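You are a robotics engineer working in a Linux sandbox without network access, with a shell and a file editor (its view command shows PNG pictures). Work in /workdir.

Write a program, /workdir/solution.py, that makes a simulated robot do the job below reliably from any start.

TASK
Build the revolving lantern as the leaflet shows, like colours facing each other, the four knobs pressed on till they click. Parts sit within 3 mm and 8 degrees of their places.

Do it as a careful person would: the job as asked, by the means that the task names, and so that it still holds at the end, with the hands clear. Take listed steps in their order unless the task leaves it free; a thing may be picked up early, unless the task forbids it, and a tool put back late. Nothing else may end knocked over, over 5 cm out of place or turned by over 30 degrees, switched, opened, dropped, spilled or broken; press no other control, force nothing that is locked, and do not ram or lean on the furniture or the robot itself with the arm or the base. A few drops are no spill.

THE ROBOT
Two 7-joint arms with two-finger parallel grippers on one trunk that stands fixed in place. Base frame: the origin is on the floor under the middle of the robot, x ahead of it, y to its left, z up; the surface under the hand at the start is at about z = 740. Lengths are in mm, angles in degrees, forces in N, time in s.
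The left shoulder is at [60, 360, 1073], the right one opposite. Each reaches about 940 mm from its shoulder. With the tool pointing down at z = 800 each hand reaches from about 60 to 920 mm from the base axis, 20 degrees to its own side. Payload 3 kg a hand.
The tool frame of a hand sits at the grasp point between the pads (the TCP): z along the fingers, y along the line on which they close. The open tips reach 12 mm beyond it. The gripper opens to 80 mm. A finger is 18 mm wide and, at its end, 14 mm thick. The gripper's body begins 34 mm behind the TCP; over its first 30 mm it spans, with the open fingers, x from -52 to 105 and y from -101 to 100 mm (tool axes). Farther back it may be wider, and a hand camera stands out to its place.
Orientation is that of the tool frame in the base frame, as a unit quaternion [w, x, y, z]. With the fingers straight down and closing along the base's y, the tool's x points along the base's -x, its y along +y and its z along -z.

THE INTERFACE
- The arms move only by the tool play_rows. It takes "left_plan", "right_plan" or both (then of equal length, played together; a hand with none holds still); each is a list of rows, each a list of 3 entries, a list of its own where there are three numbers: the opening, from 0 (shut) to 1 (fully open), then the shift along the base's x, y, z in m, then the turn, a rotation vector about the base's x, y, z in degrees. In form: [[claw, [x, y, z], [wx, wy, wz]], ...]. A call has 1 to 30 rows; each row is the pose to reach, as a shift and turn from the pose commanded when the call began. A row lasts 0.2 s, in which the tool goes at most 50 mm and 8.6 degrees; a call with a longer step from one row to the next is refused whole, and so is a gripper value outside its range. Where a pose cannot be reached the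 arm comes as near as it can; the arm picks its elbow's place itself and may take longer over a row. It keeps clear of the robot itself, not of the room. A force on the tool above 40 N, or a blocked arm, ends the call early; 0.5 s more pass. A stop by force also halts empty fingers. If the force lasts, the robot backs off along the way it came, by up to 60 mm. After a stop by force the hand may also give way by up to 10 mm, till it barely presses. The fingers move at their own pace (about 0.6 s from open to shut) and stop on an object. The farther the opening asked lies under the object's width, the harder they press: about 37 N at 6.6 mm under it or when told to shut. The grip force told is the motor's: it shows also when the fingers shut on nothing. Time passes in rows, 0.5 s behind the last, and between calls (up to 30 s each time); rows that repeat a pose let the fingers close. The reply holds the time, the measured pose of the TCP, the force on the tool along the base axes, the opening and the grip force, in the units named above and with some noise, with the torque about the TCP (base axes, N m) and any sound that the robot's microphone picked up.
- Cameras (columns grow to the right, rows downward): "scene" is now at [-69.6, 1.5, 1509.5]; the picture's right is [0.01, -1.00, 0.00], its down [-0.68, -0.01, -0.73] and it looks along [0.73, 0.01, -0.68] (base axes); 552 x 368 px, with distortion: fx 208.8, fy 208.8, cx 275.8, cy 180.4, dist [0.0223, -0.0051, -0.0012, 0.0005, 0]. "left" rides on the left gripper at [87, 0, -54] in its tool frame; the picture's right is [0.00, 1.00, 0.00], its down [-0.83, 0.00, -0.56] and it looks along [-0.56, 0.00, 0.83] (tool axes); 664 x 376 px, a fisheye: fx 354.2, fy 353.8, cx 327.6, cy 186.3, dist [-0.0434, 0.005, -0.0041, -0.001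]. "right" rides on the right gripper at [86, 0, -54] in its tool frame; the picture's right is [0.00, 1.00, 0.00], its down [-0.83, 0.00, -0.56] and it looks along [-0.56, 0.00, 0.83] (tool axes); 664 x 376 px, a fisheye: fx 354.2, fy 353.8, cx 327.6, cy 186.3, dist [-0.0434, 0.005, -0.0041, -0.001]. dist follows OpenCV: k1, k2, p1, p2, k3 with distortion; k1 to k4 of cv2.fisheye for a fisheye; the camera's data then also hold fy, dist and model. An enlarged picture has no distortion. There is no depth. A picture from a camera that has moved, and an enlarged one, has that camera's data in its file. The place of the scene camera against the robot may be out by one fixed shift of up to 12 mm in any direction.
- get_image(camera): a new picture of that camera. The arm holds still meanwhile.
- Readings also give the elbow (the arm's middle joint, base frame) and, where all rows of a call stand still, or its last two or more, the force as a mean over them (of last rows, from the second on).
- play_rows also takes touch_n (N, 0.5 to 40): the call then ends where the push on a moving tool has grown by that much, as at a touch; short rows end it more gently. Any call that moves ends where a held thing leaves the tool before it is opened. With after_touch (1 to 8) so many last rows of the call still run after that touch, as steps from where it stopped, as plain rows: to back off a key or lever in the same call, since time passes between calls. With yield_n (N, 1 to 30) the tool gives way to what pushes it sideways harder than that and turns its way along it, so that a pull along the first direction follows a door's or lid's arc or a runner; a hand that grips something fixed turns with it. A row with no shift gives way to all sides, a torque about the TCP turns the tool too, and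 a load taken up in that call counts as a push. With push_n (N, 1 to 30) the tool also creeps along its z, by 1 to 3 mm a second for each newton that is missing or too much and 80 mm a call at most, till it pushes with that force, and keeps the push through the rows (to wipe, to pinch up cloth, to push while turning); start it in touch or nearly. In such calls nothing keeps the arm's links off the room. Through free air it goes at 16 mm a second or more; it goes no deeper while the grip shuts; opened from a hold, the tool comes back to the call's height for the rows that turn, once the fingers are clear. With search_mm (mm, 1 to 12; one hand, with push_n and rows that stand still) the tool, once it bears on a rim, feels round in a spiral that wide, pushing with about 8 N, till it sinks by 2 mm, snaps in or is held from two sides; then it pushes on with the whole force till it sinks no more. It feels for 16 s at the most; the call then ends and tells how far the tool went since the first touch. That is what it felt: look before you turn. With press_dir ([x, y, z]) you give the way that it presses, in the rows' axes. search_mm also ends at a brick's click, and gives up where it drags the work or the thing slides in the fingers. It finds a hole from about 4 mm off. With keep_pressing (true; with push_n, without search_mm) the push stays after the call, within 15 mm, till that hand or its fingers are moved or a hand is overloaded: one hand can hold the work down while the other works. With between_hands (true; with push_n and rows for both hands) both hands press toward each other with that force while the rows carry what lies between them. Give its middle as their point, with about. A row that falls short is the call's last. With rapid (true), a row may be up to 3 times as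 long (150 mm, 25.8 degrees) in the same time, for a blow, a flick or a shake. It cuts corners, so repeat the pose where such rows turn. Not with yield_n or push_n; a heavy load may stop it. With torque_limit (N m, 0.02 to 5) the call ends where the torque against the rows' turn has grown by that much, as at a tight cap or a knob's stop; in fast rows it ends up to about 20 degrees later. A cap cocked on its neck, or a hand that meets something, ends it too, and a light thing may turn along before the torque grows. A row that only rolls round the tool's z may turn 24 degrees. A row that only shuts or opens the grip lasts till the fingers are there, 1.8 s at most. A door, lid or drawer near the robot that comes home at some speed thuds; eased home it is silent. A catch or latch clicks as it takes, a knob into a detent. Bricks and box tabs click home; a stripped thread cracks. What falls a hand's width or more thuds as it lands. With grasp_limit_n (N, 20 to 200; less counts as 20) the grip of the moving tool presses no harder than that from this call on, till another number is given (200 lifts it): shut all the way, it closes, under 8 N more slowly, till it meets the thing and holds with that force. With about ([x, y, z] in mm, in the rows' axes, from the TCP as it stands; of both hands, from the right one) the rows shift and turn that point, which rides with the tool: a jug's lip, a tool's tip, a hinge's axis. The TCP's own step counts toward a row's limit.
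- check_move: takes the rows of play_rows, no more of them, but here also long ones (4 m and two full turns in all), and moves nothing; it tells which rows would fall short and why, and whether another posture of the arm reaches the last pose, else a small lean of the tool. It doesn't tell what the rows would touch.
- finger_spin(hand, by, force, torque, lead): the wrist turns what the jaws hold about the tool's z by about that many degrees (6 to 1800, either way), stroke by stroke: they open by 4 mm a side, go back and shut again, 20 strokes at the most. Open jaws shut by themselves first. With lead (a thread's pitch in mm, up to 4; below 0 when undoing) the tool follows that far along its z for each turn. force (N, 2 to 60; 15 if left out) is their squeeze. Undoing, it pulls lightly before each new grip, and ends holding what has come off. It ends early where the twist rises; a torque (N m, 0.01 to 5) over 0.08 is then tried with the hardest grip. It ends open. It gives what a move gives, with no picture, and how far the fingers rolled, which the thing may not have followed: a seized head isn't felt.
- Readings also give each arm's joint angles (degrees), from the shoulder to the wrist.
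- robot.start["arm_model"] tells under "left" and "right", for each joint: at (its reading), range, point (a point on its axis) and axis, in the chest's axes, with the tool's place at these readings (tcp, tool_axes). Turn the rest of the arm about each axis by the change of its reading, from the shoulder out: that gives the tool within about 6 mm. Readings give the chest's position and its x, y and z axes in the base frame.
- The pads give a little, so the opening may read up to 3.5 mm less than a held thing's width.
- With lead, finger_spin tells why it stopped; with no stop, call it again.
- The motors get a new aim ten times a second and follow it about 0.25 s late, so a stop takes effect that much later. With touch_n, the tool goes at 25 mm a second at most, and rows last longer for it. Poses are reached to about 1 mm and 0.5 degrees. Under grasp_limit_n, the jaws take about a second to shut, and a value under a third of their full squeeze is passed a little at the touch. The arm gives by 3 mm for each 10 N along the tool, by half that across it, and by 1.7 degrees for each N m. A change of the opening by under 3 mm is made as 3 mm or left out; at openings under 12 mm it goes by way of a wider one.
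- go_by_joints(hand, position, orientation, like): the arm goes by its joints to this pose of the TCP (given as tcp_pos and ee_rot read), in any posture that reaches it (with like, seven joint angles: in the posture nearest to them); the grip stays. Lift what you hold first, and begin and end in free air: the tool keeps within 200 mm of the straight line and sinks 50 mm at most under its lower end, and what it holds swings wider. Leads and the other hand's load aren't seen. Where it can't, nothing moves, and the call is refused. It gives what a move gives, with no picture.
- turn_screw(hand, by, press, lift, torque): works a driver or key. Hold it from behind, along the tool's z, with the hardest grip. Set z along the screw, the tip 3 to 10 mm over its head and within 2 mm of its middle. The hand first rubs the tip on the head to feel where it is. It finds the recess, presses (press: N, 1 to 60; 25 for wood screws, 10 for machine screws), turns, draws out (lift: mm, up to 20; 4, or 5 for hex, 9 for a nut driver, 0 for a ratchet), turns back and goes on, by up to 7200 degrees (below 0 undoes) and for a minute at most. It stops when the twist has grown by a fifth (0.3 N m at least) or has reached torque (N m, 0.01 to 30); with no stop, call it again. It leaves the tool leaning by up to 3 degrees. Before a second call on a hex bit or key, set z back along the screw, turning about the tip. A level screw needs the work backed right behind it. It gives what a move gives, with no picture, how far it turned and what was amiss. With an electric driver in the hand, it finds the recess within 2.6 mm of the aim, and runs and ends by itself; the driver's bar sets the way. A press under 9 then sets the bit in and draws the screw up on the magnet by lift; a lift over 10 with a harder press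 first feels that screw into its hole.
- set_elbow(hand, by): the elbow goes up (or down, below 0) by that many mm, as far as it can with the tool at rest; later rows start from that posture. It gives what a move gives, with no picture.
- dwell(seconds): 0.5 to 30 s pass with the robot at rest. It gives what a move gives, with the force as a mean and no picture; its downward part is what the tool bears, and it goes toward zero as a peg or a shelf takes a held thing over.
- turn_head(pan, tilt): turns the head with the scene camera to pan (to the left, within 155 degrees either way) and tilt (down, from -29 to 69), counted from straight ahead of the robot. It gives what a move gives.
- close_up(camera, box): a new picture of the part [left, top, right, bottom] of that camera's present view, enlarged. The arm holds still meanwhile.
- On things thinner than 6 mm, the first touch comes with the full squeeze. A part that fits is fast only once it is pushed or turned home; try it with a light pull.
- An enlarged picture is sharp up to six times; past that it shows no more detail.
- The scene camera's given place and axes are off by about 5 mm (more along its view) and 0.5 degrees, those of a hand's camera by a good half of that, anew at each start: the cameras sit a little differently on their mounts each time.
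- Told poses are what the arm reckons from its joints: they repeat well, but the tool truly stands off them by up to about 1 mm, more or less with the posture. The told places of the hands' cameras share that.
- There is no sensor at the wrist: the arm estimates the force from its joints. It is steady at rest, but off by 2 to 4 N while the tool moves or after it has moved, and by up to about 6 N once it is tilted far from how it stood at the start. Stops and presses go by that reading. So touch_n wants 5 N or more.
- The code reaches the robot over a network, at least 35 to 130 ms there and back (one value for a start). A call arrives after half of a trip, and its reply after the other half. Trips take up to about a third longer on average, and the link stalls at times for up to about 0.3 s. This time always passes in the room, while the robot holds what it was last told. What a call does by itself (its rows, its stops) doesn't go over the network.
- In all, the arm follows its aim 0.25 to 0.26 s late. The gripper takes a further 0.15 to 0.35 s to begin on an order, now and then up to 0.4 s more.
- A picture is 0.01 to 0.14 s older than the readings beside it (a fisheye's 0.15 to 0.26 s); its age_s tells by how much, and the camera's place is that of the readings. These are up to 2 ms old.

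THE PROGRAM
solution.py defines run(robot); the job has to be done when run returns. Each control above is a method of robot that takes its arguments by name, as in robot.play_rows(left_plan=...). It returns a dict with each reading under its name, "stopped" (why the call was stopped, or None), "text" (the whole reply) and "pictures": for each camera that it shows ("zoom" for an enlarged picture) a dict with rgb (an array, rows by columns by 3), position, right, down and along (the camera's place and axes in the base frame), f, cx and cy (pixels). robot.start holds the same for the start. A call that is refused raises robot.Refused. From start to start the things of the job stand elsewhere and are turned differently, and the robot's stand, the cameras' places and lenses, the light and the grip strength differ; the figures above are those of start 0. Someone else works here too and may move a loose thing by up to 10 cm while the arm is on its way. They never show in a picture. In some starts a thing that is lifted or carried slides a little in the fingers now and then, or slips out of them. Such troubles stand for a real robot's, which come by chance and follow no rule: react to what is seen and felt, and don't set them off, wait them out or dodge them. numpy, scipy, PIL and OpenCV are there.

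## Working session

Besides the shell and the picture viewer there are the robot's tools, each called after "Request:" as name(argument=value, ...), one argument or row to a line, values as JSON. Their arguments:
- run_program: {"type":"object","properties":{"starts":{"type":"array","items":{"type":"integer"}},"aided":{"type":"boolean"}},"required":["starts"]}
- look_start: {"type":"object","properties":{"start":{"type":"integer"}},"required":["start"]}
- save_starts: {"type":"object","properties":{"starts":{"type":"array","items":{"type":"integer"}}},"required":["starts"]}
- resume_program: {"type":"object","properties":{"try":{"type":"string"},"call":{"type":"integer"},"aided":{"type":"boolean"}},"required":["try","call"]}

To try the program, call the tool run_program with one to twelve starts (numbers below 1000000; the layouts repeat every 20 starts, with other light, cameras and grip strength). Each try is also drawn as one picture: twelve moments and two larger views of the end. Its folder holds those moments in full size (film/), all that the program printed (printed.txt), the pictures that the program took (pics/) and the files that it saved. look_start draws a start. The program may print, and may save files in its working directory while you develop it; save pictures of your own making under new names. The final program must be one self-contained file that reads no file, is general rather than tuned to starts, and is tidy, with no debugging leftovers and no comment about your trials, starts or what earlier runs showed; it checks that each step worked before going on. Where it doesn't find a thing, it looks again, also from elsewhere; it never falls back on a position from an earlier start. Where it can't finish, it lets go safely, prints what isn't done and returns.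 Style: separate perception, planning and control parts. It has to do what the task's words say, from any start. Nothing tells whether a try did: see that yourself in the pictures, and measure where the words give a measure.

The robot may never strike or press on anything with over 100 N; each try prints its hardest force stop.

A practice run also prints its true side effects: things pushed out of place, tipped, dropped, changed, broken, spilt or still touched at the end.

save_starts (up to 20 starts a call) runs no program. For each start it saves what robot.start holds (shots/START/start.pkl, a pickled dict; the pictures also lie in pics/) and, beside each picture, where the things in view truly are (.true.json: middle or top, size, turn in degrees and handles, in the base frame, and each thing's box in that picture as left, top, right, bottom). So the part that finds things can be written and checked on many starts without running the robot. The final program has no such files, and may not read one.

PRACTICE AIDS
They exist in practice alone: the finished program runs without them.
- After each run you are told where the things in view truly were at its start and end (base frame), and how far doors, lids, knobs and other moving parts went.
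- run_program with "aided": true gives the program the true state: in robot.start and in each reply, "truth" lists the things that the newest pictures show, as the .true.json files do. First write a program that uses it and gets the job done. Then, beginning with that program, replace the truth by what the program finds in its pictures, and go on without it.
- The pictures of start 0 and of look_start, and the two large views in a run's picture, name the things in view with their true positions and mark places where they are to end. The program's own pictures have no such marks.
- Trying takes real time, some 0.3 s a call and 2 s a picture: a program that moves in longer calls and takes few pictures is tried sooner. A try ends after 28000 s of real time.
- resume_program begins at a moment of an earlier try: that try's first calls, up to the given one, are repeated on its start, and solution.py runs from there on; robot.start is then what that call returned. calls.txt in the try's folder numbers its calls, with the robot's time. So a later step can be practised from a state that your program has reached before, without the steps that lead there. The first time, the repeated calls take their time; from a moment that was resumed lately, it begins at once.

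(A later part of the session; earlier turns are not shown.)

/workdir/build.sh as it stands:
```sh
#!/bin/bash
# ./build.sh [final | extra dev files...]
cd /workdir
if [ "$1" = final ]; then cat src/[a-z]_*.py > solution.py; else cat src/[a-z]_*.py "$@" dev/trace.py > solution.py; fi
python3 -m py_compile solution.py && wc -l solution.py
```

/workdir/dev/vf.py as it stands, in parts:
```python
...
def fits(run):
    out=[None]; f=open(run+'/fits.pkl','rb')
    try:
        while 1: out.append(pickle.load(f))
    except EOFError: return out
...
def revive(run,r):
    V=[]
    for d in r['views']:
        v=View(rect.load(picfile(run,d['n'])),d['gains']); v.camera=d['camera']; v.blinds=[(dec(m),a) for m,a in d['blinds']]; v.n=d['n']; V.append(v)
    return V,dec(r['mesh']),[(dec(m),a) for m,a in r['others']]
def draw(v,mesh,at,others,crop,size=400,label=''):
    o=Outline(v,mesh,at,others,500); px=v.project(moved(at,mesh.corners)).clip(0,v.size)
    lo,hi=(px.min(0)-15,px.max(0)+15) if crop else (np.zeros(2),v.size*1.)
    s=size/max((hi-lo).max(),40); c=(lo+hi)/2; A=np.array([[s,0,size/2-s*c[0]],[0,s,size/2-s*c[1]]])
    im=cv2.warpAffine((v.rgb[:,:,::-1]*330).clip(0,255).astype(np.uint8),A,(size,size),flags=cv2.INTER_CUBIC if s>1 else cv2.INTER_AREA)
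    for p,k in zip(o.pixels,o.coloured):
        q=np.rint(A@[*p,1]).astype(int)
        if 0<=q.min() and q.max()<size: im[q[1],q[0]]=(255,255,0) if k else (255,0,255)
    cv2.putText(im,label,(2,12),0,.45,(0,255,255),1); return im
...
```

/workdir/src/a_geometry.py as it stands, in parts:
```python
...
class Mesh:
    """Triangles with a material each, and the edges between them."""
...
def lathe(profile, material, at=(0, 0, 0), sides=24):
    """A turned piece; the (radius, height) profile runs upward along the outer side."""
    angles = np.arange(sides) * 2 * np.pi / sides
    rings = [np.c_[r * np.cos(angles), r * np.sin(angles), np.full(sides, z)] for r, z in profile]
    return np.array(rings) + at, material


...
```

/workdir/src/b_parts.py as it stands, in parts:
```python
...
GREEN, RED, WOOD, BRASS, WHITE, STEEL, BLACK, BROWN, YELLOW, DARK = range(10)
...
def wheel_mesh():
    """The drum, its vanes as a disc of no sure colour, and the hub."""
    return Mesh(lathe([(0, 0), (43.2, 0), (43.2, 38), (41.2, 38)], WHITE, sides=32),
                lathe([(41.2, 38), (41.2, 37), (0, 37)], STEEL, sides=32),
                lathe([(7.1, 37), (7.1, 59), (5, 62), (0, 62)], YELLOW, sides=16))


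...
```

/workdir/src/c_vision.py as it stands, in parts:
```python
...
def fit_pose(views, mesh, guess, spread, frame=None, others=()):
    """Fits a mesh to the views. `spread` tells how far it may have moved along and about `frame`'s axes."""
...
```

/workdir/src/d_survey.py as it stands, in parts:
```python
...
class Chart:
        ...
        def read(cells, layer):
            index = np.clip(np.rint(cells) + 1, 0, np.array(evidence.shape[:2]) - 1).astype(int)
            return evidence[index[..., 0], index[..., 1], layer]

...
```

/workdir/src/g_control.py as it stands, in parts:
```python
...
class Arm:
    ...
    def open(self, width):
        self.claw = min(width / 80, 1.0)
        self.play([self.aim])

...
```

View /tmp/m.png

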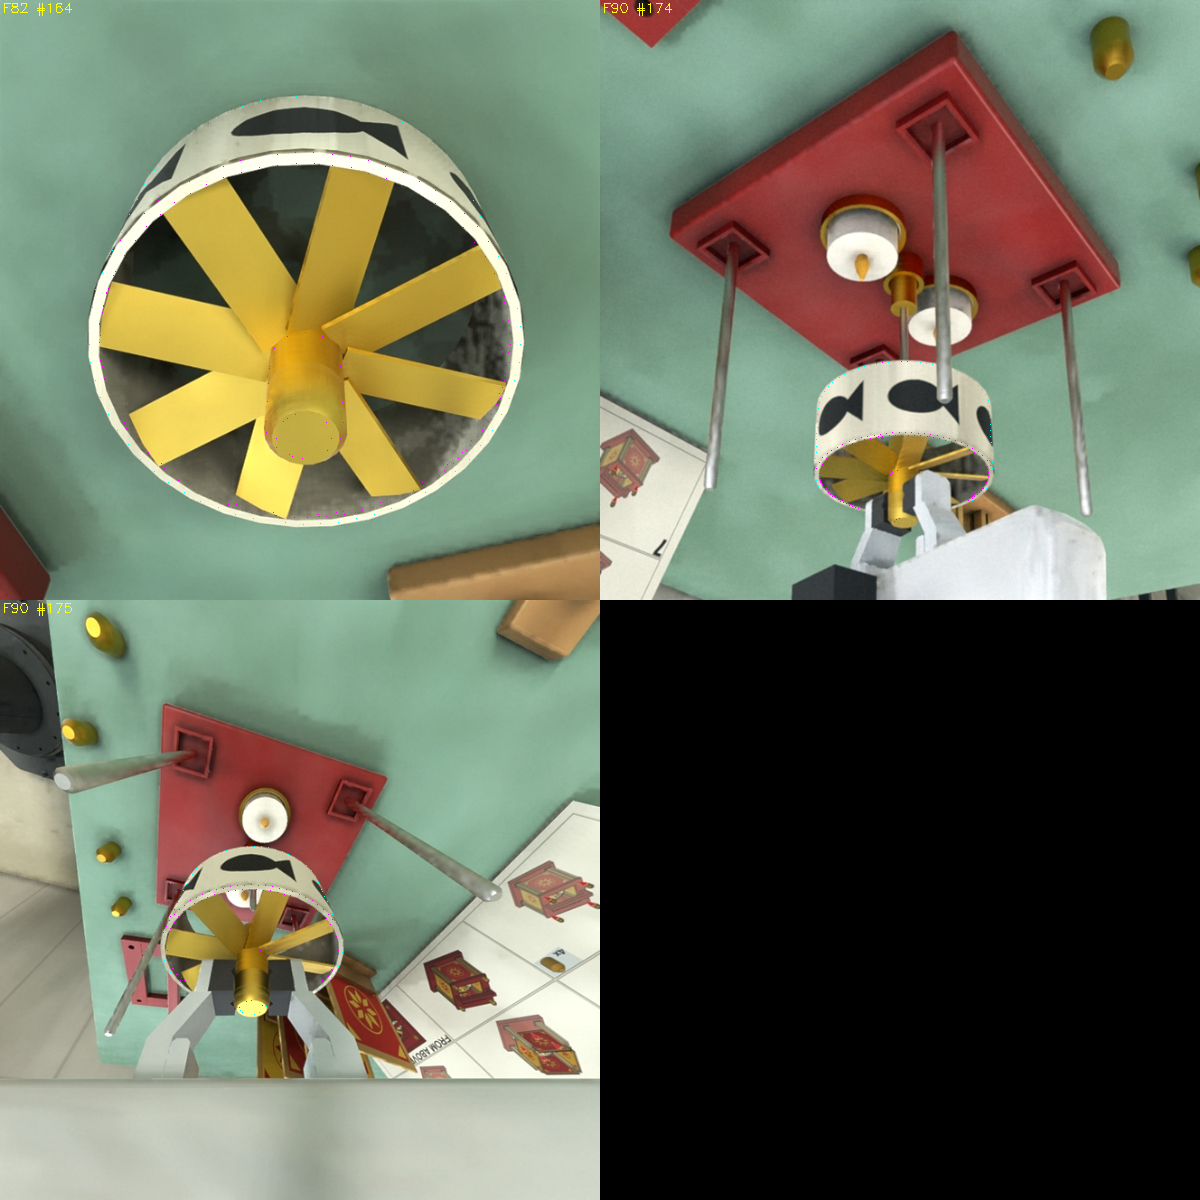

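```bash
cd /workdir && export OMP_NUM_THREADS=1 && cat > dev/h6.py <<'P'
exec(open('/workdir/dev/vf.py').read().split("if __name__")[0])
R=[]
for name in ['020_start3','020_start4','020_start8','018_start1']:
    run=glob.glob('/workdir/runs/'+name+'*')[0]; F=fits(run)
    for r in F:
        if r and isinstance(r['mesh'],str) and r['mesh']=='WHEEL' and r['spread'][0]<5: R.append((*revive(run,r),r['at']))
print(len(R))
def wheel(r,ro,ri,h,h0):
    return Mesh(lathe([(0, 0), (r, 0), (r,h0),(ro,h0),(ro, h), (ri, h)], WHITE, sides=32),
                lathe([(ri, h), (ri, h-1), (0, h-1)], STEEL, sides=32),
                lathe([(7.1, h-1), (7.1, 59), (5, 62), (0, 62)], YELLOW, sides=16))
def ev(*d):
    m=wheel(*d); out=[];z=[]
    for V,_,o,at in R:
        f=fit_pose(V,m,at,(1,1,1.5,.3,.3,0),others=o); out.append(f.support); z.append(f.at[2,3]-at[2,3])
    out=np.array(out); z=np.array(z); one=np.array([len(r[0])==1 for r in R])
    print(d,'one %.2f dz %.2f two %.2f dz %.2f'%(out[one].mean(),z[one].mean(),out[~one].mean(),z[~one].mean()),flush=True)
for d in eval(sys.argv[1]): ev(*d)
P
python3 dev/h6.py "[(43.2,43.2,41.2,38,36),(43.2,43.2,41.2,40,38),(43.6,43.6,41.2,38,36),(43.6,43.6,41.2,39,37),(44,44,41.2,38,36),(43,43.6,41.2,40,38),(42.6,43.4,41.2,40,38),(42.6,42.6,40.6,40,38)]"
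```

```text
31
(43.2, 43.2, 41.2, 38, 36) one 1.00 dz 2.23 two 0.73 dz 0.10
(43.2, 43.2, 41.2, 40, 38) one 0.99 dz 0.01 two 0.73 dz -0.52
(43.6, 43.6, 41.2, 38, 36) one 1.00 dz 1.17 two 0.79 dz 0.05
(43.6, 43.6, 41.2, 39, 37) one 1.00 dz 0.00 two 0.78 dz -0.33
(44, 44, 41.2, 38, 36) one 1.00 dz -0.39 two 0.78 dz 0.08
(43, 43.6, 41.2, 40, 38) one 0.95 dz -0.50 two 0.69 dz -0.80
(42.6, 43.4, 41.2, 40, 38) one 0.88 dz -0.14 two 0.67 dz -0.98
(42.6, 42.6, 40.6, 40, 38) one 0.98 dz 2.33 two 0.63 dz -0.55
```

```bash
cd /workdir && sed -i 's/lathe(\[(0, 0), (43.2, 0), (43.2, 38), (41.2, 38)\]/lathe([(0, 0), (43.7, 0), (43.7, 38), (41.2, 38)]/' src/b_parts.py && grep -n "43.7" src/b_parts.py && ./build.sh
```

```text
64:    return Mesh(lathe([(0, 0), (43.7, 0), (43.7, 38), (41.2, 38)], WHITE, sides=32),
2042 solution.py
```

Request:
run_program(
  starts=[4,8,2,9,10,12],
)

```text
start 4: the program ran to its end; ended at 657 s after 333 calls; force stops 0; side effects: none; picture: runs/021_start4/film.png
truly, at the start (base frame, mm): lantern base middle [787.0, 81.0, 824.0], turned -93.0 degrees; lantern post middle [872.0, 454.0, 814.0], turned -102.0 degrees; lantern panel middle [848.0, -138.0, 808.0], turned -12.0 degrees; lantern post middle [860.0, 401.0, 814.0], turned -102.0 degrees; lantern panel middle [837.0, -189.0, 808.0], turned -12.0 degrees; lantern post middle [849.0, 348.0, 814.0], turned -102.0 degrees; lantern panel middle [828.0, -232.0, 808.0], turned -12.0 degrees; lantern post middle [837.0, 295.0, 814.0], turned -102.0 degrees; lantern panel middle [818.0, -283.0, 808.0], turned -12.0 degrees; tea light middle [596.0, 274.0, 757.0], turned -99.0 degrees; tea light middle [578.0, 361.0, 757.0], turned -89.0 degrees; lantern spindle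 middle [826.0, 243.0, 798.0], turned -102.0 degrees; shadow wheel middle [715.0, 292.0, 771.0], turned -77.0 degrees; lantern top middle [659.0, -161.0, 762.0], turned -100.0 degrees; lantern knob middle [661.0, 102.0, 751.0], turned -117.0 degrees; lantern knob middle [602.0, 137.0, 751.0], turned -97.0 degrees
truly, at the end (base frame, mm): lantern base middle [708.0, 60.0, 824.0], turned -99.0 degrees; lantern post middle [634.0, 5.0, 824.0], turned -98.0 degrees; lantern panel middle [773.0, 49.0, 825.0], turned 81.0 degrees; lantern post middle [654.0, 134.0, 824.0], turned 174.0 degrees; lantern panel middle [838.0, -183.0, 808.0], turned -12.0 degrees; lantern post middle [763.0, -14.0, 824.0], turned -99.0 degrees; lantern panel middle [828.0, -231.0, 808.0], turned -12.0 degrees; lantern post middle [782.0, 114.0, 824.0], turned 175.0 degrees; lantern panel middle [819.0, -278.0, 808.0], turned -12.0 degrees; tea light middle [703.0, 24.0, 779.0], turned 178.0 degrees; tea light middle [714.0, 95.0, 779.0], turned -7.0 degrees; lantern spindle middle [708.0, 59.0, 808.0], turned -143.0 degrees; shadow wheel middle [709.0, 60.0, 838.0], turned 169.0 degrees; lantern top middle [659.0, -161.0, 762.0], turned -100.0 degrees; lantern knob middle [623.0, 199.0, 751.0], turned -118.0 degrees; lantern knob middle [563.0, 139.0, 751.0], turned -110.0 degrees
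Setback: the knob is not where it stood
Setback: the red panel does not sit in its place
Setback: the left hand met something on its way down
Setback: the left hand met something on its way down
Setback: the left hand met something on its way down
calls 333 cpu 60 wall 659

start 8: the program ran to its end; ended at 386 s after 179 calls; force stops 0; side effects: none; picture: runs/021_start8/film.png
truly, at the start (base frame, mm): lantern base middle [754.0, 81.0, 824.0], turned -84.0 degrees; lantern post middle [843.0, 497.0, 814.0], turned -90.0 degrees; lantern panel middle [891.0, -95.0, 808.0], turned -25.0 degrees; lantern post middle [843.0, 443.0, 814.0], turned -90.0 degrees; lantern panel middle [868.0, -142.0, 808.0], turned -25.0 degrees; lantern post middle [843.0, 389.0, 814.0], turned -90.0 degrees; lantern panel middle [849.0, -182.0, 808.0], turned -25.0 degrees; lantern post middle [843.0, 335.0, 814.0], turned -90.0 degrees; lantern panel middle [827.0, -228.0, 808.0], turned -25.0 degrees; tea light middle [667.0, 253.0, 757.0], turned -99.0 degrees; tea light middle [593.0, 325.0, 757.0], turned -84.0 degrees; lantern spindle middle [843.0, 281.0, 798.0], turned -90.0 degrees; shadow wheel middle [750.0, 250.0, 771.0], turned -85.0 degrees; lantern top middle [659.0, -171.0, 762.0], turned -79.0 degrees; lantern knob middle [586.0, 197.0, 751.0], turned -72.0 degrees; lantern knob middle [623.0, 122.0, 751.0], turned -107.0 degrees
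truly, at the end (base frame, mm): lantern base middle [689.0, 58.0, 824.0], turned -86.0 degrees; lantern post middle [844.0, 497.0, 814.0], turned -90.0 degrees; lantern panel middle [891.0, -95.0, 808.0], turned -25.0 degrees; lantern post middle [843.0, 443.0, 814.0], turned -90.0 degrees; lantern panel middle [868.0, -142.0, 808.0], turned -25.0 degrees; lantern post middle [843.0, 389.0, 814.0], turned -90.0 degrees; lantern panel middle [849.0, -182.0, 808.0], turned -25.0 degrees; lantern post middle [843.0, 335.0, 814.0], turned -90.0 degrees; lantern panel middle [827.0, -228.0, 808.0], turned -25.0 degrees; tea light middle [691.0, 23.0, 779.0], turned -169.0 degrees; tea light middle [686.0, 93.0, 779.0], turned 11.0 degrees; lantern spindle middle [742.0, 205.0, 747.0], turned -69.0 degrees; shadow wheel middle [710.0, 270.0, 771.0], turned -102.0 degrees; lantern top middle [659.0, -171.0, 762.0], turned -79.0 degrees; lantern knob middle [586.0, 197.0, 751.0], turned -72.0 degrees; lantern knob middle [540.0, 120.0, 751.0], turned -108.0 degrees
Setback: the spindle slipped out of the left hand
Setback: the spindle is not where it stood
Setback: the spindle is not where it stood
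Setback: the spindle is not where it stood
Setback: the spindle is not where it stood
calls 179 cpu 45 wall 312

start 2: the program ran to its end; ended at 438 s after 235 calls; force stops 0; side effects: none; picture: runs/021_start2/film.png
truly, at the start (base frame, mm): lantern base middle [741.0, 18.0, 824.0], turned -112.0 degrees; lantern post middle [840.0, 472.0, 814.0], turned -75.0 degrees; lantern panel middle [862.0, -174.0, 808.0], turned -12.0 degrees; lantern post middle [855.0, 420.0, 814.0], turned -75.0 degrees; lantern panel middle [851.0, -224.0, 808.0], turned -12.0 degrees; lantern post middle [869.0, 368.0, 814.0], turned -75.0 degrees; lantern panel middle [842.0, -268.0, 808.0], turned -12.0 degrees; lantern post middle [883.0, 316.0, 814.0], turned -75.0 degrees; lantern panel middle [831.0, -318.0, 808.0], turned -12.0 degrees; tea light middle [573.0, 186.0, 757.0], turned -112.0 degrees; tea light middle [615.0, 296.0, 757.0], turned -113.0 degrees; lantern spindle middle [897.0, 264.0, 798.0], turned -75.0 degrees; shadow wheel middle [718.0, 282.0, 771.0], turned -83.0 degrees; lantern top middle [643.0, -249.0, 762.0], turned -109.0 degrees; lantern knob middle [575.0, 122.0, 751.0], turned -78.0 degrees; lantern knob middle [625.0, 202.0, 751.0], turned -103.0 degrees
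truly, at the end (base frame, mm): lantern base middle [742.0, -3.0, 824.0], turned -110.0 degrees; lantern post middle [840.0, 472.0, 814.0], turned -75.0 degrees; lantern panel middle [862.0, -174.0, 808.0], turned -12.0 degrees; lantern post middle [781.0, -87.0, 824.0], turned -110.0 degrees; lantern panel middle [851.0, -224.0, 808.0], turned -12.0 degrees; lantern post middle [873.0, 154.0, 750.0], turned -24.0 degrees; lantern panel middle [842.0, -268.0, 808.0], turned -12.0 degrees; lantern post middle [826.0, 36.0, 824.0], turned -110.0 degrees; lantern panel middle [831.0, -318.0, 808.0], turned -12.0 degrees; tea light middle [731.0, -37.0, 779.0], turned 153.0 degrees; tea light middle [755.0, 30.0, 779.0], turned -49.0 degrees; lantern spindle middle [742.0, -3.0, 808.0], turned -140.0 degrees; shadow wheel middle [743.0, -3.0, 838.0], turned 167.0 degrees; lantern top middle [643.0, -249.0, 762.0], turned -109.0 degrees; lantern knob middle [575.0, 122.0, 751.0], turned -78.0 degrees; lantern knob middle [625.0, 202.0, 751.0], turned -103.0 degrees
Setback: the post slipped out of the left hand
Setback: the fingers missed the post
Setback: the fingers missed the post
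Setback: the post is not where it stood
Setback: the post is not where it stood
calls 235 cpu 44 wall 376

start 9: the program ran to its end; ended at 908 s after 467 calls; force stops 0; side effects: none; picture: runs/021_start9/film.png
truly, at the start (base frame, mm): lantern base middle [781.0, 27.0, 824.0], turned -72.0 degrees; lantern post middle [815.0, 448.0, 814.0], turned -75.0 degrees; lantern panel middle [859.0, -132.0, 808.0], turned -11.0 degrees; lantern post middle [829.0, 396.0, 814.0], turned -75.0 degrees; lantern panel middle [849.0, -182.0, 808.0], turned -11.0 degrees; lantern post middle [843.0, 344.0, 814.0], turned -75.0 degrees; lantern panel middle [840.0, -226.0, 808.0], turned -11.0 degrees; lantern post middle [857.0, 292.0, 814.0], turned -75.0 degrees; lantern panel middle [830.0, -276.0, 808.0], turned -11.0 degrees; tea light middle [580.0, 257.0, 757.0], turned -76.0 degrees; tea light middle [638.0, 378.0, 757.0], turned -72.0 degrees; lantern spindle middle [871.0, 240.0, 798.0], turned -75.0 degrees; shadow wheel middle [711.0, 246.0, 771.0], turned -100.0 degrees; lantern top middle [658.0, -230.0, 762.0], turned -96.0 degrees; lantern knob middle [635.0, 197.0, 751.0], turned -113.0 degrees; lantern knob middle [630.0, -42.0, 751.0], turned -90.0 degrees
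truly, at the end (base frame, mm): lantern base middle [691.0, 5.0, 824.0], turned -53.0 degrees; lantern post middle [678.0, -86.0, 824.0], turned -54.0 degrees; lantern panel middle [743.0, 43.0, 825.0], turned -53.0 degrees; lantern post middle [600.0, 17.0, 824.0], turned -53.0 degrees; lantern panel middle [652.0, 57.0, 825.0], turned 38.0 degrees; lantern post middle [782.0, -8.0, 824.0], turned -143.0 degrees; lantern panel middle [639.0, -34.0, 825.0], turned -53.0 degrees; lantern post middle [704.0, 96.0, 824.0], turned -143.0 degrees; lantern panel middle [729.0, -47.0, 825.0], turned 37.0 degrees; tea light middle [712.0, -24.0, 779.0], turned -110.0 degrees; tea light middle [669.0, 34.0, 779.0], turned 55.0 degrees; lantern spindle middle [691.0, 5.0, 808.0], turned -173.0 degrees; shadow wheel middle [691.0, 5.0, 838.0], turned -123.0 degrees; lantern top middle [692.0, 5.0, 908.0], turned 127.0 degrees; lantern knob middle [627.0, 136.0, 748.0], turned 6.0 degrees; lantern knob middle [561.0, -59.0, 751.0], turned -90.0 degrees
Setback: the lantern is not where it stood
Setback: the left hand did not get through: out of reach
Setback: the red panel would not go in
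Setback: the knob slipped out of the left hand
Setback: the knob is not where it stood
calls 467 cpu 90 wall 1114

start 10: the program ran to its end; ended at 852 s after 488 calls; force stops 0; side effects: none; picture: runs/021_start10/film.png
truly, at the start (base frame, mm): lantern base middle [745.0, 20.0, 824.0], turned -96.0 degrees; lantern post middle [868.0, 400.0, 814.0], turned -86.0 degrees; lantern panel middle [827.0, -176.0, 808.0], turned -7.0 degrees; lantern post middle [871.0, 347.0, 814.0], turned -86.0 degrees; lantern panel middle [821.0, -228.0, 808.0], turned -7.0 degrees; lantern post middle [875.0, 293.0, 814.0], turned -86.0 degrees; lantern panel middle [815.0, -272.0, 808.0], turned -7.0 degrees; lantern post middle [878.0, 239.0, 814.0], turned -86.0 degrees; lantern panel middle [809.0, -323.0, 808.0], turned -7.0 degrees; tea light middle [639.0, 171.0, 757.0], turned -109.0 degrees; tea light middle [640.0, 391.0, 757.0], turned -123.0 degrees; lantern spindle middle [881.0, 185.0, 798.0], turned -86.0 degrees; shadow wheel middle [728.0, 263.0, 771.0], turned -88.0 degrees; lantern top middle [653.0, -251.0, 762.0], turned -89.0 degrees; lantern knob middle [585.0, 184.0, 751.0], turned -64.0 degrees; lantern knob middle [615.0, 63.0, 751.0], turned -114.0 degrees
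truly, at the end (base frame, mm): lantern base middle [718.0, 11.0, 824.0], turned -100.0 degrees; lantern post middle [643.0, -43.0, 824.0], turned -98.0 degrees; lantern panel middle [783.0, -1.0, 825.0], turned 80.0 degrees; lantern post middle [665.0, 85.0, 824.0], turned -98.0 degrees; lantern panel middle [730.0, 74.0, 825.0], turned -10.0 degrees; lantern post middle [771.0, -65.0, 824.0], turned -99.0 degrees; lantern panel middle [654.0, 21.0, 825.0], turned 80.0 degrees; lantern post middle [793.0, 64.0, 824.0], turned 173.0 degrees; lantern panel middle [707.0, -54.0, 825.0], turned -10.0 degrees; tea light middle [713.0, -24.0, 779.0], turned 166.0 degrees; tea light middle [725.0, 45.0, 779.0], turned -42.0 degrees; shadow wheel middle [718.0, 11.0, 838.0], turned -158.0 degrees; lantern top middle [719.0, 11.0, 908.0], turned -100.0 degrees; lantern knob middle [643.0, -42.0, 907.0], turned -91.0 degrees; lantern knob middle [793.0, 64.0, 907.0], turned -108.0 degrees; lantern knob middle [665.0, 86.0, 907.0], turned -90.0 degrees
calls 488 cpu 78 wall 1080

start 12: the program ran to its end; ended at 975 s after 531 calls; force stops 0; side effects: moon panel4 is still touched; picture: runs/021_start12/film.png
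truly, at the start (base frame, mm): lantern base middle [795.0, 65.0, 824.0], turned -103.0 degrees; lantern post middle [866.0, 462.0, 814.0], turned -103.0 degrees; lantern panel middle [806.0, -86.0, 808.0], turned 4.0 degrees; lantern post middle [855.0, 409.0, 814.0], turned -103.0 degrees; lantern panel middle [810.0, -138.0, 808.0], turned 4.0 degrees; lantern post middle [843.0, 357.0, 814.0], turned -103.0 degrees; lantern panel middle [813.0, -182.0, 808.0], turned 4.0 degrees; lantern post middle [831.0, 304.0, 814.0], turned -103.0 degrees; lantern panel middle [817.0, -234.0, 808.0], turned 4.0 degrees; tea light middle [587.0, 128.0, 757.0], turned -58.0 degrees; tea light middle [624.0, 277.0, 757.0], turned -62.0 degrees; lantern spindle middle [819.0, 251.0, 798.0], turned -103.0 degrees; shadow wheel middle [716.0, 239.0, 771.0], turned -86.0 degrees; lantern top middle [658.0, -265.0, 762.0], turned -89.0 degrees; lantern knob middle [655.0, 86.0, 751.0], turned -77.0 degrees; lantern knob middle [653.0, 3.0, 751.0], turned -104.0 degrees
truly, at the end (base frame, mm): lantern base middle [718.0, 68.0, 824.0], turned -104.0 degrees; lantern post middle [639.0, 21.0, 824.0], turned -101.0 degrees; lantern panel middle [654.0, 84.0, 825.0], turned -105.0 degrees; lantern post middle [670.0, 147.0, 824.0], turned 166.0 degrees; lantern panel middle [732.0, 131.0, 825.0], turned -14.0 degrees; lantern post middle [765.0, -11.0, 824.0], turned -104.0 degrees; lantern panel middle [781.0, 52.0, 825.0], turned 76.0 degrees; lantern post middle [797.0, 115.0, 824.0], turned -101.0 degrees; lantern panel middle [431.0, -519.0, 1029.0], turned 0.0 degrees; tea light middle [709.0, 34.0, 779.0], turned -137.0 degrees; tea light middle [727.0, 102.0, 779.0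], turned 25.0 degrees; lantern spindle middle [717.0, 68.0, 808.0], turned -150.0 degrees; shadow wheel middle [717.0, 69.0, 838.0], turned -116.0 degrees; lantern top middle [658.0, -265.0, 762.0], turned -89.0 degrees; lantern knob middle [559.0, 41.0, 751.0], turned -77.0 degrees; lantern knob middle [580.0, -40.0, 751.0], turned -87.0 degrees
Setback: the yellow panel does not sit in its place
Setback: the yellow panel is not where it stood
Setback: the yellow panel would not go in
Setback: the yellow panel does not sit in the fingers as it should
Setback: the yellow panel does not sit in the fingers as it should
calls 531 cpu 122 wall 1341
```

```bash
cd /workdir && for s in 8 2; do echo "=== $s"; ./sb 021_start$s 9 1; done; echo "=== 9"; ./sb 021_start9 7 4
```

```text
=== 8
  F70 spindle [144] sup 0.87 d (1.5 -1.2 0.3 0.2 -0.3 0.0) [845.3 281.4 752.3|45.2 t0.4]
  F71 spindle [144] sup 0.84 d (1.5 -1.2 0.4 0.3 -0.4 0) [845.3 281.4 752.4|45.2 t0.5]
  #145 L n3 c0.20 (6.7 4.0 0.0) > (844.8 281.4 930.0) w15.2 F(-0 1 0)
  #146 L n5 c0.20 (0.0 0.0 -98.0) touch=7.0 > (845.0 281.0 832.3) w15.2 F(0 1 1)
  #147 L n2 c0.00 (0.0 0.0 0.0) grasp=200.0 > (845.1 281.4 832.2) w4.6 F(-0 1 1)
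  #148 L n4 c0.00 (-0.1 -0.1 25.0) > (845.0 281.5 857.6) w4.6 F(2 0 -0)
 insert left [0.0 0.0 22.0|0.0 t0.0]
  #149 L n16 c0.00 (-155.8 -223.5 158.7) > (779.5 186.6 1022.8) w0.0 F(-0 0 1) STOP heard: thud
  WHY stopped in row 9 (left hand): the held thing left the tool; the commanded pose is now the measured one
  SETBACK the spindle slipped out of the left hand
=== 2
  F102 post [161] sup 0.65 d (-2.8 -0.2 1.1 -0.1 0.1 0.0) [868.8 369.0 753.1|-164.7 t0.1]
  F103 post [161] sup 0.65 d (-2.8 -0.2 1.1 -0.1 0.1 0.0) [868.8 369.0 753.1|-164.6 t0.1]
  #162 L n3 c0.38 (17.6 5.4 0.0) > (868.1 369.2 931.5) w30.0 F(-1 -2 1)
  #163 L n4 c0.38 (0.0 0.0 -62.8) touch=7.0 > (869.0 368.8 869.0) w30.0 F(0 -3 2)
  #164 L n2 c0.00 (0.0 0.0 0.0) grasp=200.0 > (868.9 368.9 868.9) w19.9 F(0 -2 2)
  #165 L n8 c0.00 (0.1 0.1 70.0) > (868.5 368.7 938.8) w19.9 F(0 0 -2)
 insert left [65.0 -65.0 22.0|180.0 t0.0]
  #166 L n20 c0.00 (-87.9 -454.8 114.1) > (839.4 215.8 1057.6) w0.0 F(1 -0 1) STOP heard: thud
  WHY stopped in row 9 (left hand): the held thing left the tool; the commanded pose is now the measured one
  SETBACK the post slipped out of the left hand
=== 9
  #57 L n8 c0.40 (0.0 0.0 -151.0) touch=7.0 > (780.6 26.2 777.2) w32.4 F(-0 -1 2)
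  #58 L n2 c0.00 (0.0 0.0 0.0) grasp=200.0 > (780.6 26.5 777.0) w21.8 F(0 0 1)
  #59 L n20 c0.00 (-103.6 12.4 0.0) > (677.7 38.3 776.4) w20.3 F(1 -0 0)
  #60 L n1 c0.40 (0.0 0.0 0.0) > (677.7 38.3 777.1) w32.2 F(1 1 1)
  #61 L n11 c0.40 (0.0 0.0 151.1) > (677.1 38.8 928.2) w32.2 F(1 1 1)
  F24 lantern [62, 63] sup 0.14 d (0.9 -3.0 0 0 0 0.7) [678.6 35.4 740.0|18.5 t0.0]
  F27 lantern [62, 63] sup 0.14 d (0.8 -3.4 0.0 0 0 4.0) [678.5 35.0 740.0|21.7 t0.0]
  SETBACK the lantern is not where it stood
--
  F43 tea light [105] sup 0.98 d (-0.1 -0.4 0.4 0 0 0) [580.3 255.5 740.4|-15.0 t0.0]
  #106 L n3 c0.57 (-0.2 -0.4 0.0) > (580.8 255.3 814.0) w45.7 F(-1 1 0)
  #107 L n3 c0.57 (0.0 0.0 -51.9) touch=7.0 > (580.3 255.4 762.5) w45.7 F(0 0 2)
  #108 L n2 c0.00 (0.0 0.0 0.0) grasp=25 > (580.3 255.5 762.5) w34.4 F(0 0 2)
  #109 L n5 c0.00 (0 0.0 30.0) > (579.9 255.0 792.3) w34.4 F(0 -1 -2)
 insert left [0.0 -36.0 22.0|-90.0 t0.0]
  #110 L n17 c0.00 (129.2 -278.3 165.7) > (701.1 -5.3 965.2) w34.4 F(-0 1 -1)
  SETBACK the left hand did not get through: out of reach
--
    #313 R n7 c0.00 (0.0 0.0 -28.1) touch=7.0 > (743.7 41.2 986.0) w3.4 F(2 1 2)
   F214 lantern [314, 315] sup 0.67 d (0.1 -0.1 0.0 0 0 -0.1) [689.2 3.5 740.0|37.7 t0.0]
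   F217 red panel [314, 315] sup 0.93 d (-0.2 -0.3 -0.1 0.2 0.2 -0.1) [740.7 42.6 881.0|-52.3 t0.2]
   sink right [743.3 41.6 871.9|128.0 t28.7] -6
    #316 R n17 c0.00 (0.0 0.0 -120.1) touch=7.0 > (742.8 42.8 874.6) w3.4 F(2 3 3) STOP
    #317 R n6 c0.00 (0.0 0.0 -8.7) touch=7.0 > (743.0 42.9 874.6) w3.4 F(2 3 3) STOP
  #318 R n10 c0.00 (0.0 0.0 139.6) > (743.7 40.9 1013.7) w3.4 F(1 0 2)
  SETBACK the red panel would not go in
--
  F331 knob [454] sup 0.74 d (0 0.2 -0.5 0 0.0 0.0) [635.0 195.6 739.5|-15.0 t0.0]
  F332 knob [454] sup 0.74 d (0 0.2 -0.5 0 0.0 0.0) [635.0 195.6 739.5|-15.0 t0.0]
  #455 L n3 c0.34 (0.0 0.2 0.0) > (634.7 195.5 796.2) w27.4 F(1 1 2)
  #456 L n2 c0.34 (0.0 0.0 -38.0) touch=7.0 > (634.6 195.0 757.3) w27.4 F(0 0 2)
  #457 L n2 c0.00 (0.0 0.0 0.0) grasp=200.0 > (634.6 195.1 757.3) w16.0 F(0 0 2)
  #458 L n5 c0.00 (0.0 0 30.0) > (635.3 195.3 787.7) w0.0 F(1 -0 -1) STOP
  WHY stopped in row 5 (left hand): the held thing left the tool; the commanded pose is now the measured one
  SETBACK the knob slipped out of the left hand
```

```bash
cd /workdir && echo "=== 4"; ./sb 021_start4 26 2 | tail -27; echo "=== 12"; ./sb 021_start12 26 1
```

```text
=== 4
  F181 red panel [278] sup 0.98 d (1.6 -1.4 0.0 0.2 -0.2 -0.7) [849.3 -138.3 750.1|-11.7 t1.5]
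  F182 red panel [278] sup 0.99 d (1.9 -1.3 -0.1 0.2 -0.2 -0.7) [849.5 -138.3 749.9|-11.8 t1.5]
  #279 R n7 c0.20 (45.9 68.9 0.0) > (849.1 -135.3 958.7) w15.9 F(-2 1 0)
  #280 R n6 c0.20 (0.0 0.0 -103.0) touch=7.0 > (850.0 -135.4 856.1) w15.9 F(-1 0 3)
  #281 R n2 c0.00 (0.0 0.0 0.0) grasp=200.0 > (850.0 -135.4 856.1) w3.4 F(-1 0 2)
  #282 R n5 c0.00 (0.1 1.1 40.0) > (849.6 -134.2 896.4) w3.4 F(-1 -0 -1)
 insert right [65.0 0.0 27.0|90.0 t0.0]
  #283 R n21 c0.00 (-76.4 186.3 145.9) > (773.4 52.1 1041.8) w3.4 F(-2 1 -2)
  F183 lantern [284, 285] sup 0.49 d (-0.6 -0.8 0.0 0.0 0 -0.5) [708.5 60.9 740.0|-9.0 t0.0]
  F186 red panel [284, 285] sup 0.93 d (-0.2 -1.1 0.6 -0.3 0.3 0) [773.0 51.0 936.4|81.5 t0.5]
  #286 R n3 c0.00 (-1.0 -0.8 0.0) > (772.4 51.0 1041.8) w3.4 F(-0 2 -3)
  #287 R n2 c0.00 (0.0 0.0 -27.3) touch=7.0 > (772.7 51.0 1014.5) w3.4 F(0 1 -1)
  F187 lantern [288, 289] sup 0.46 d (-0.2 0.2 0 0.0 0 0.1) [708.4 61.1 740.0|-8.9 t0.0]
  F190 red panel [288, 289] sup 0.96 d (-0.6 0.6 0 0 -0.1 0) [772.5 50.5 909.1|81.0 t0.3]
  feel_in right [65.0 0.0 27.0|90.0 t0.0]
   #290 R n4 c0.00 (0.5 -0.1 0.0) > (772.8 50.7 1014.3) w3.4 F(-1 2 -2)
   sink right [773.0 51.0 872.4|-98.8 t25.3] 114
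    #291 R n7 c0.00 (0.0 0.0 -27.9) touch=7.0 > (772.7 51.2 987.2) w3.4 F(-1 1 -2)
   F191 lantern [292, 293] sup 0.54 d (-1.6 0.7 0 0.0 0.0 0.4) [706.7 61.8 740.0|-8.5 t0.0]
   F194 red panel [292, 293] sup 0.87 d (-1.6 0.1 -0.7 -0.1 0.2 0) [771.0 51.8 881.1|81.0 t0.2]
   sink right [773.0 51.0 872.4|-98.8 t25.3] -6
    #294 R n17 c0.00 (0.0 0.0 -120.8) touch=7.0 > (772.8 51.1 872.7) w3.4 F(-1 2 -0) STOP
 #295 R n1 c0.20 (0.0 0.0 0.0) > (772.8 51.1 872.6) w16.4 F(-1 3 -0)
 #296 R n5 c0.20 (0.0 0.0 35.9) > (773.0 51.2 908.6) w16.4 F(-2 1 -4)
 F195 lantern [297, 298] sup 0.68 d (0 0.0 0 0.0 0 0) [706.7 61.8 740.0|-8.5 t0.0]
 F198 red panel [297, 298] sup 0.74 d (-1.6 3.8 3.0 2.3 -1.7 3.7) [769.4 56.0 770.0|85.2 t2.9]
 SETBACK the red panel does not sit in its place
=== 12
  F241 yellow panel [332] sup 0.94 d (1.0 1.7 -0.1 0.1 -0.2 -0.4) [812.3 -134.3 749.9|3.8 t2.1]
  F242 yellow panel [332] sup 0.93 d (1.7 2.3 -0.2 0.4 -0.4 -0.5) [812.9 -133.8 749.8|3.6 t2.3]
  #333 R n7 c0.20 (30.5 85.9 0.0) > (812.4 -138.1 951.2) w16.5 F(0 -2 0)
  #334 R n5 c0.20 (0.0 0.0 -95.1) touch=7.0 > (812.3 -138.1 856.1) w16.5 F(0 -0 -1)
  #335 R n2 c0.00 (0.0 0.0 0.0) grasp=200.0 > (812.3 -138.1 856.1) w3.3 F(-0 0 -0)
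  #336 R n5 c0.00 (0 -1.4 40.0) > (812.2 -139.5 896.0) w3.3 F(-1 -0 -1)
 insert right [0.0 65.0 27.0|-0.0 t0.0]
  #337 R n15 c0.00 (-75.6 269.9 146.0) > (736.4 130.1 1041.9) w3.3 F(1 -0 0)
  F243 lantern [338, 339] sup 0.82 d (-0.2 -0.2 0 0.0 0 -0.2) [720.5 67.2 740.0|-14.3 t0.0]
  F246 yellow panel [338, 339] sup 0.85 d (0.5 0.7 0.4 0.2 0.1 -0.2) [737.1 131.3 936.3|-14.0 t0.4]
  #340 R n3 c0.00 (-0.6 -0.6 0.0) > (736.4 130.2 1041.7) w3.3 F(-0 -0 0)
  #341 R n2 c0.00 (0.0 0.0 -27.0) touch=7.0 > (735.8 129.8 1014.9) w3.3 F(-0 -0 1)
  F247 lantern [342, 343] sup 0.83 d (0.1 0.1 0 0 0.0 0.0) [720.6 67.3 740.0|-14.2 t0.0]
  F250 yellow panel [342, 343] sup 0.85 d (0.2 -0.1 -0.3 -0.4 0 0.3) [736.9 129.8 909.0|-14.3 t0.6]
  feel_in right [0.0 65.0 27.0|-0.0 t0.0]
   #344 R n4 c0.00 (-0.3 -0.6 0.0) > (736.1 128.7 1014.5) w3.3 F(0 -1 1)
   sink right [735.7 129.3 872.9|165.5 t30.0] 114
    #345 R n7 c0.00 (0.0 0.0 -27.6) touch=7.0 > (736.0 128.9 986.8) w3.3 F(1 -1 -0)
   F251 lantern [346, 347] sup 0.71 d (-0.4 0.4 0.0 0.0 0.0 0) [720.2 67.6 740.0|-14.3 t0.0]
   F254 yellow panel [346, 347] sup 0.97 d (-0.4 0.3 0.2 0.3 0.2 -0.1) [736.6 130.2 881.1|-14.3 t0.3]
   sink right [735.7 129.3 872.9|165.5 t30.0] -6
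    #348 R n16 c0.00 (0.0 0.0 -119.9) touch=7.0 > (736.1 129.7 873.2) w3.3 F(-1 -0 -1) STOP
 #349 R n1 c0.20 (0.0 0.0 0.0) > (736.3 128.7 873.2) w16.5 F(-0 0 0)
 #350 R n5 c0.20 (0.0 0.0 36.3) > (735.4 129.1 909.2) w16.5 F(1 -0 -1)
 F255 lantern [351, 352] sup 0.55 d (0.6 0.0 0.0 0.0 0 0.1) [720.8 67.7 740.0|-14.1 t0.0]
 F258 yellow panel [351, 352] sup 0.99 d (2.5 -1.6 -0.4 0.2 0.4 -0.5) [739.2 129.2 766.6|-14.6 t0.4]
 SETBACK the yellow panel does not sit in its place
```

```bash
cd /workdir && python3 dev/vf.py 021_start4 195 198 -s600
```

```text
(no output)
```

View /tmp/m.png

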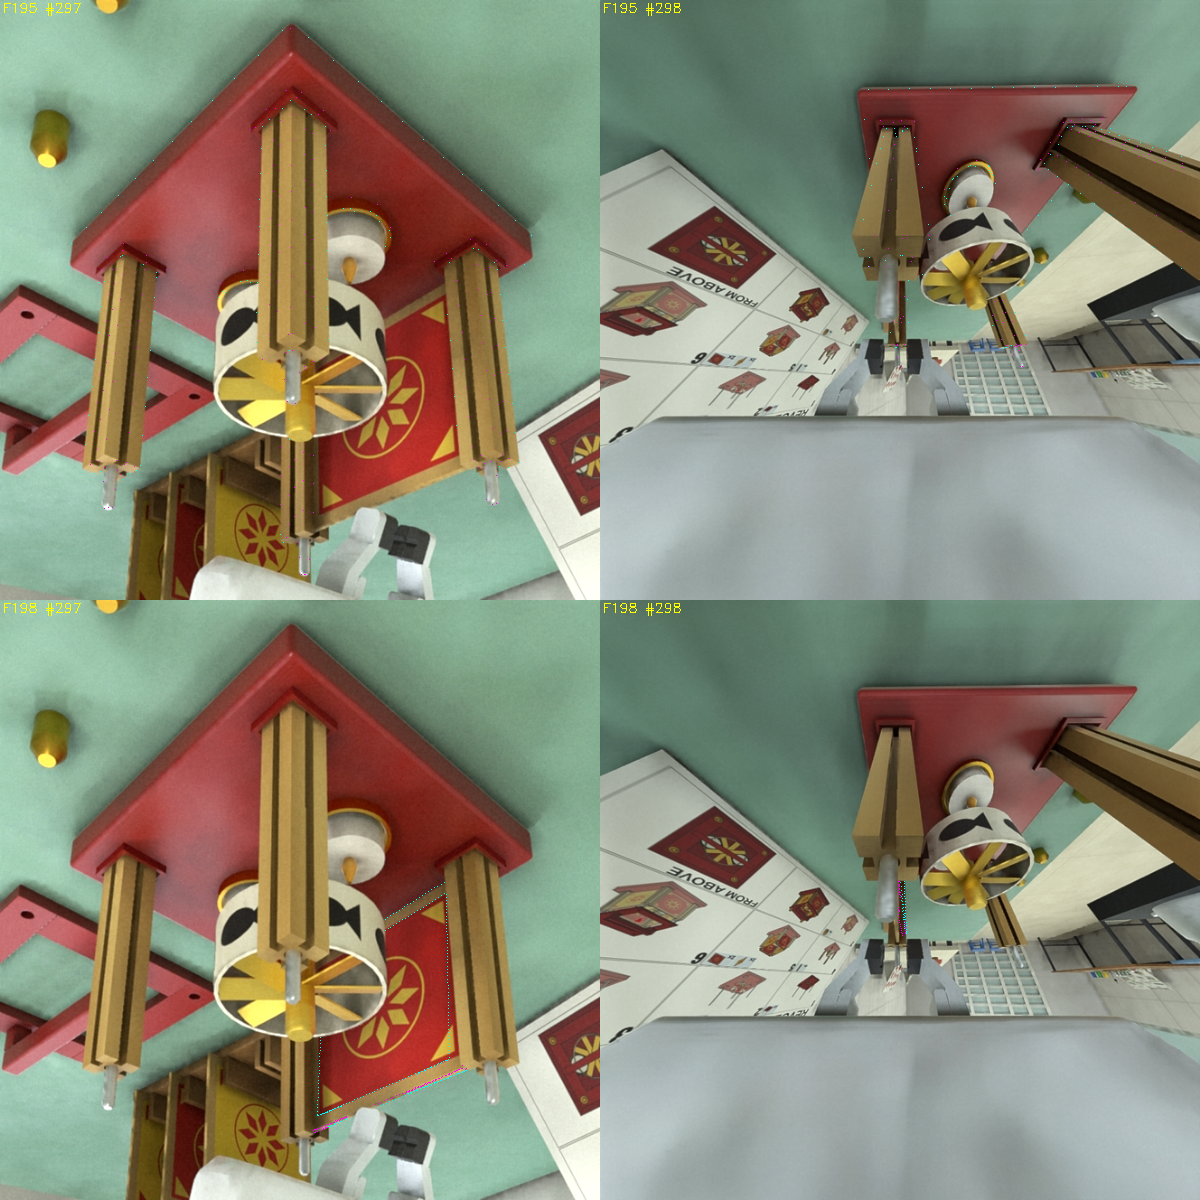

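```bash
cd /workdir && sed -i 's/im\[q\[1\],q\[0\]\]=(255,255,0) if k else (255,0,255)/im[q[1]:q[1]+1+size\/\/500,q[0]:q[0]+1+size\/\/500]=(255,255,0) if k else (255,0,255)/' dev/vf.py && grep "lantern \[" runs/021_start4/log.txt | sed 's/ *||.*//' | sed -n '60,200p' | awk '{print $1,$3,$4,$5,$6,$7}' | tr '\n' ';' | cut -c1-2500; python3 dev/vf.py 021_start4 188 189 -s620
```

```text
F144 [228] sup 0.77 d (-0.4;F149 [234, 235] sup 0.65 d;F150 [234] sup 0.78 d (0.2;F151 [235] sup 0.86 d (-2.1;F155 [243, 244] sup 0.63 d;F156 [243] sup 0.68 d (0.4;F157 [244] sup 0.84 d (-1.5;F159 [247, 248] sup 0.61 d;F160 [247] sup 0.68 d (0.5;F161 [248] sup 0.79 d (-1.5;F163 [254, 255] sup 0.67 d;F164 [254] sup 0.81 d (0.1;F165 [255] sup 0.80 d (-2.3;F169 [263, 264] sup 0.53 d;F170 [263] sup 0.70 d (0.1;F171 [264] sup 0.79 d (-2.3;F173 [267, 268] sup 0.59 d;F174 [267] sup 0.77 d (0.3;F175 [268] sup 0.76 d (-2.1;F177 [274, 275] sup 0.65 d;F178 [274] sup 0.88 d (0.1;F179 [275] sup 0.81 d (-2.5;F183 [284, 285] sup 0.49 d;F184 [284] sup 0.83 d (-1.8;F185 [285] sup 0.86 d (0.4;F187 [288, 289] sup 0.46 d;F188 [288] sup 0.84 d (-1.7;F189 [289] sup 0.87 d (0.6;F191 [292, 293] sup 0.54 d;F192 [292] sup 0.86 d (-0.2;F193 [293] sup 0.74 d (1.8;F195 [297, 298] sup 0.68 d;F196 [297] sup 0.90 d (-0.1;F197 [298] sup 0.72 d (1.9;
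```

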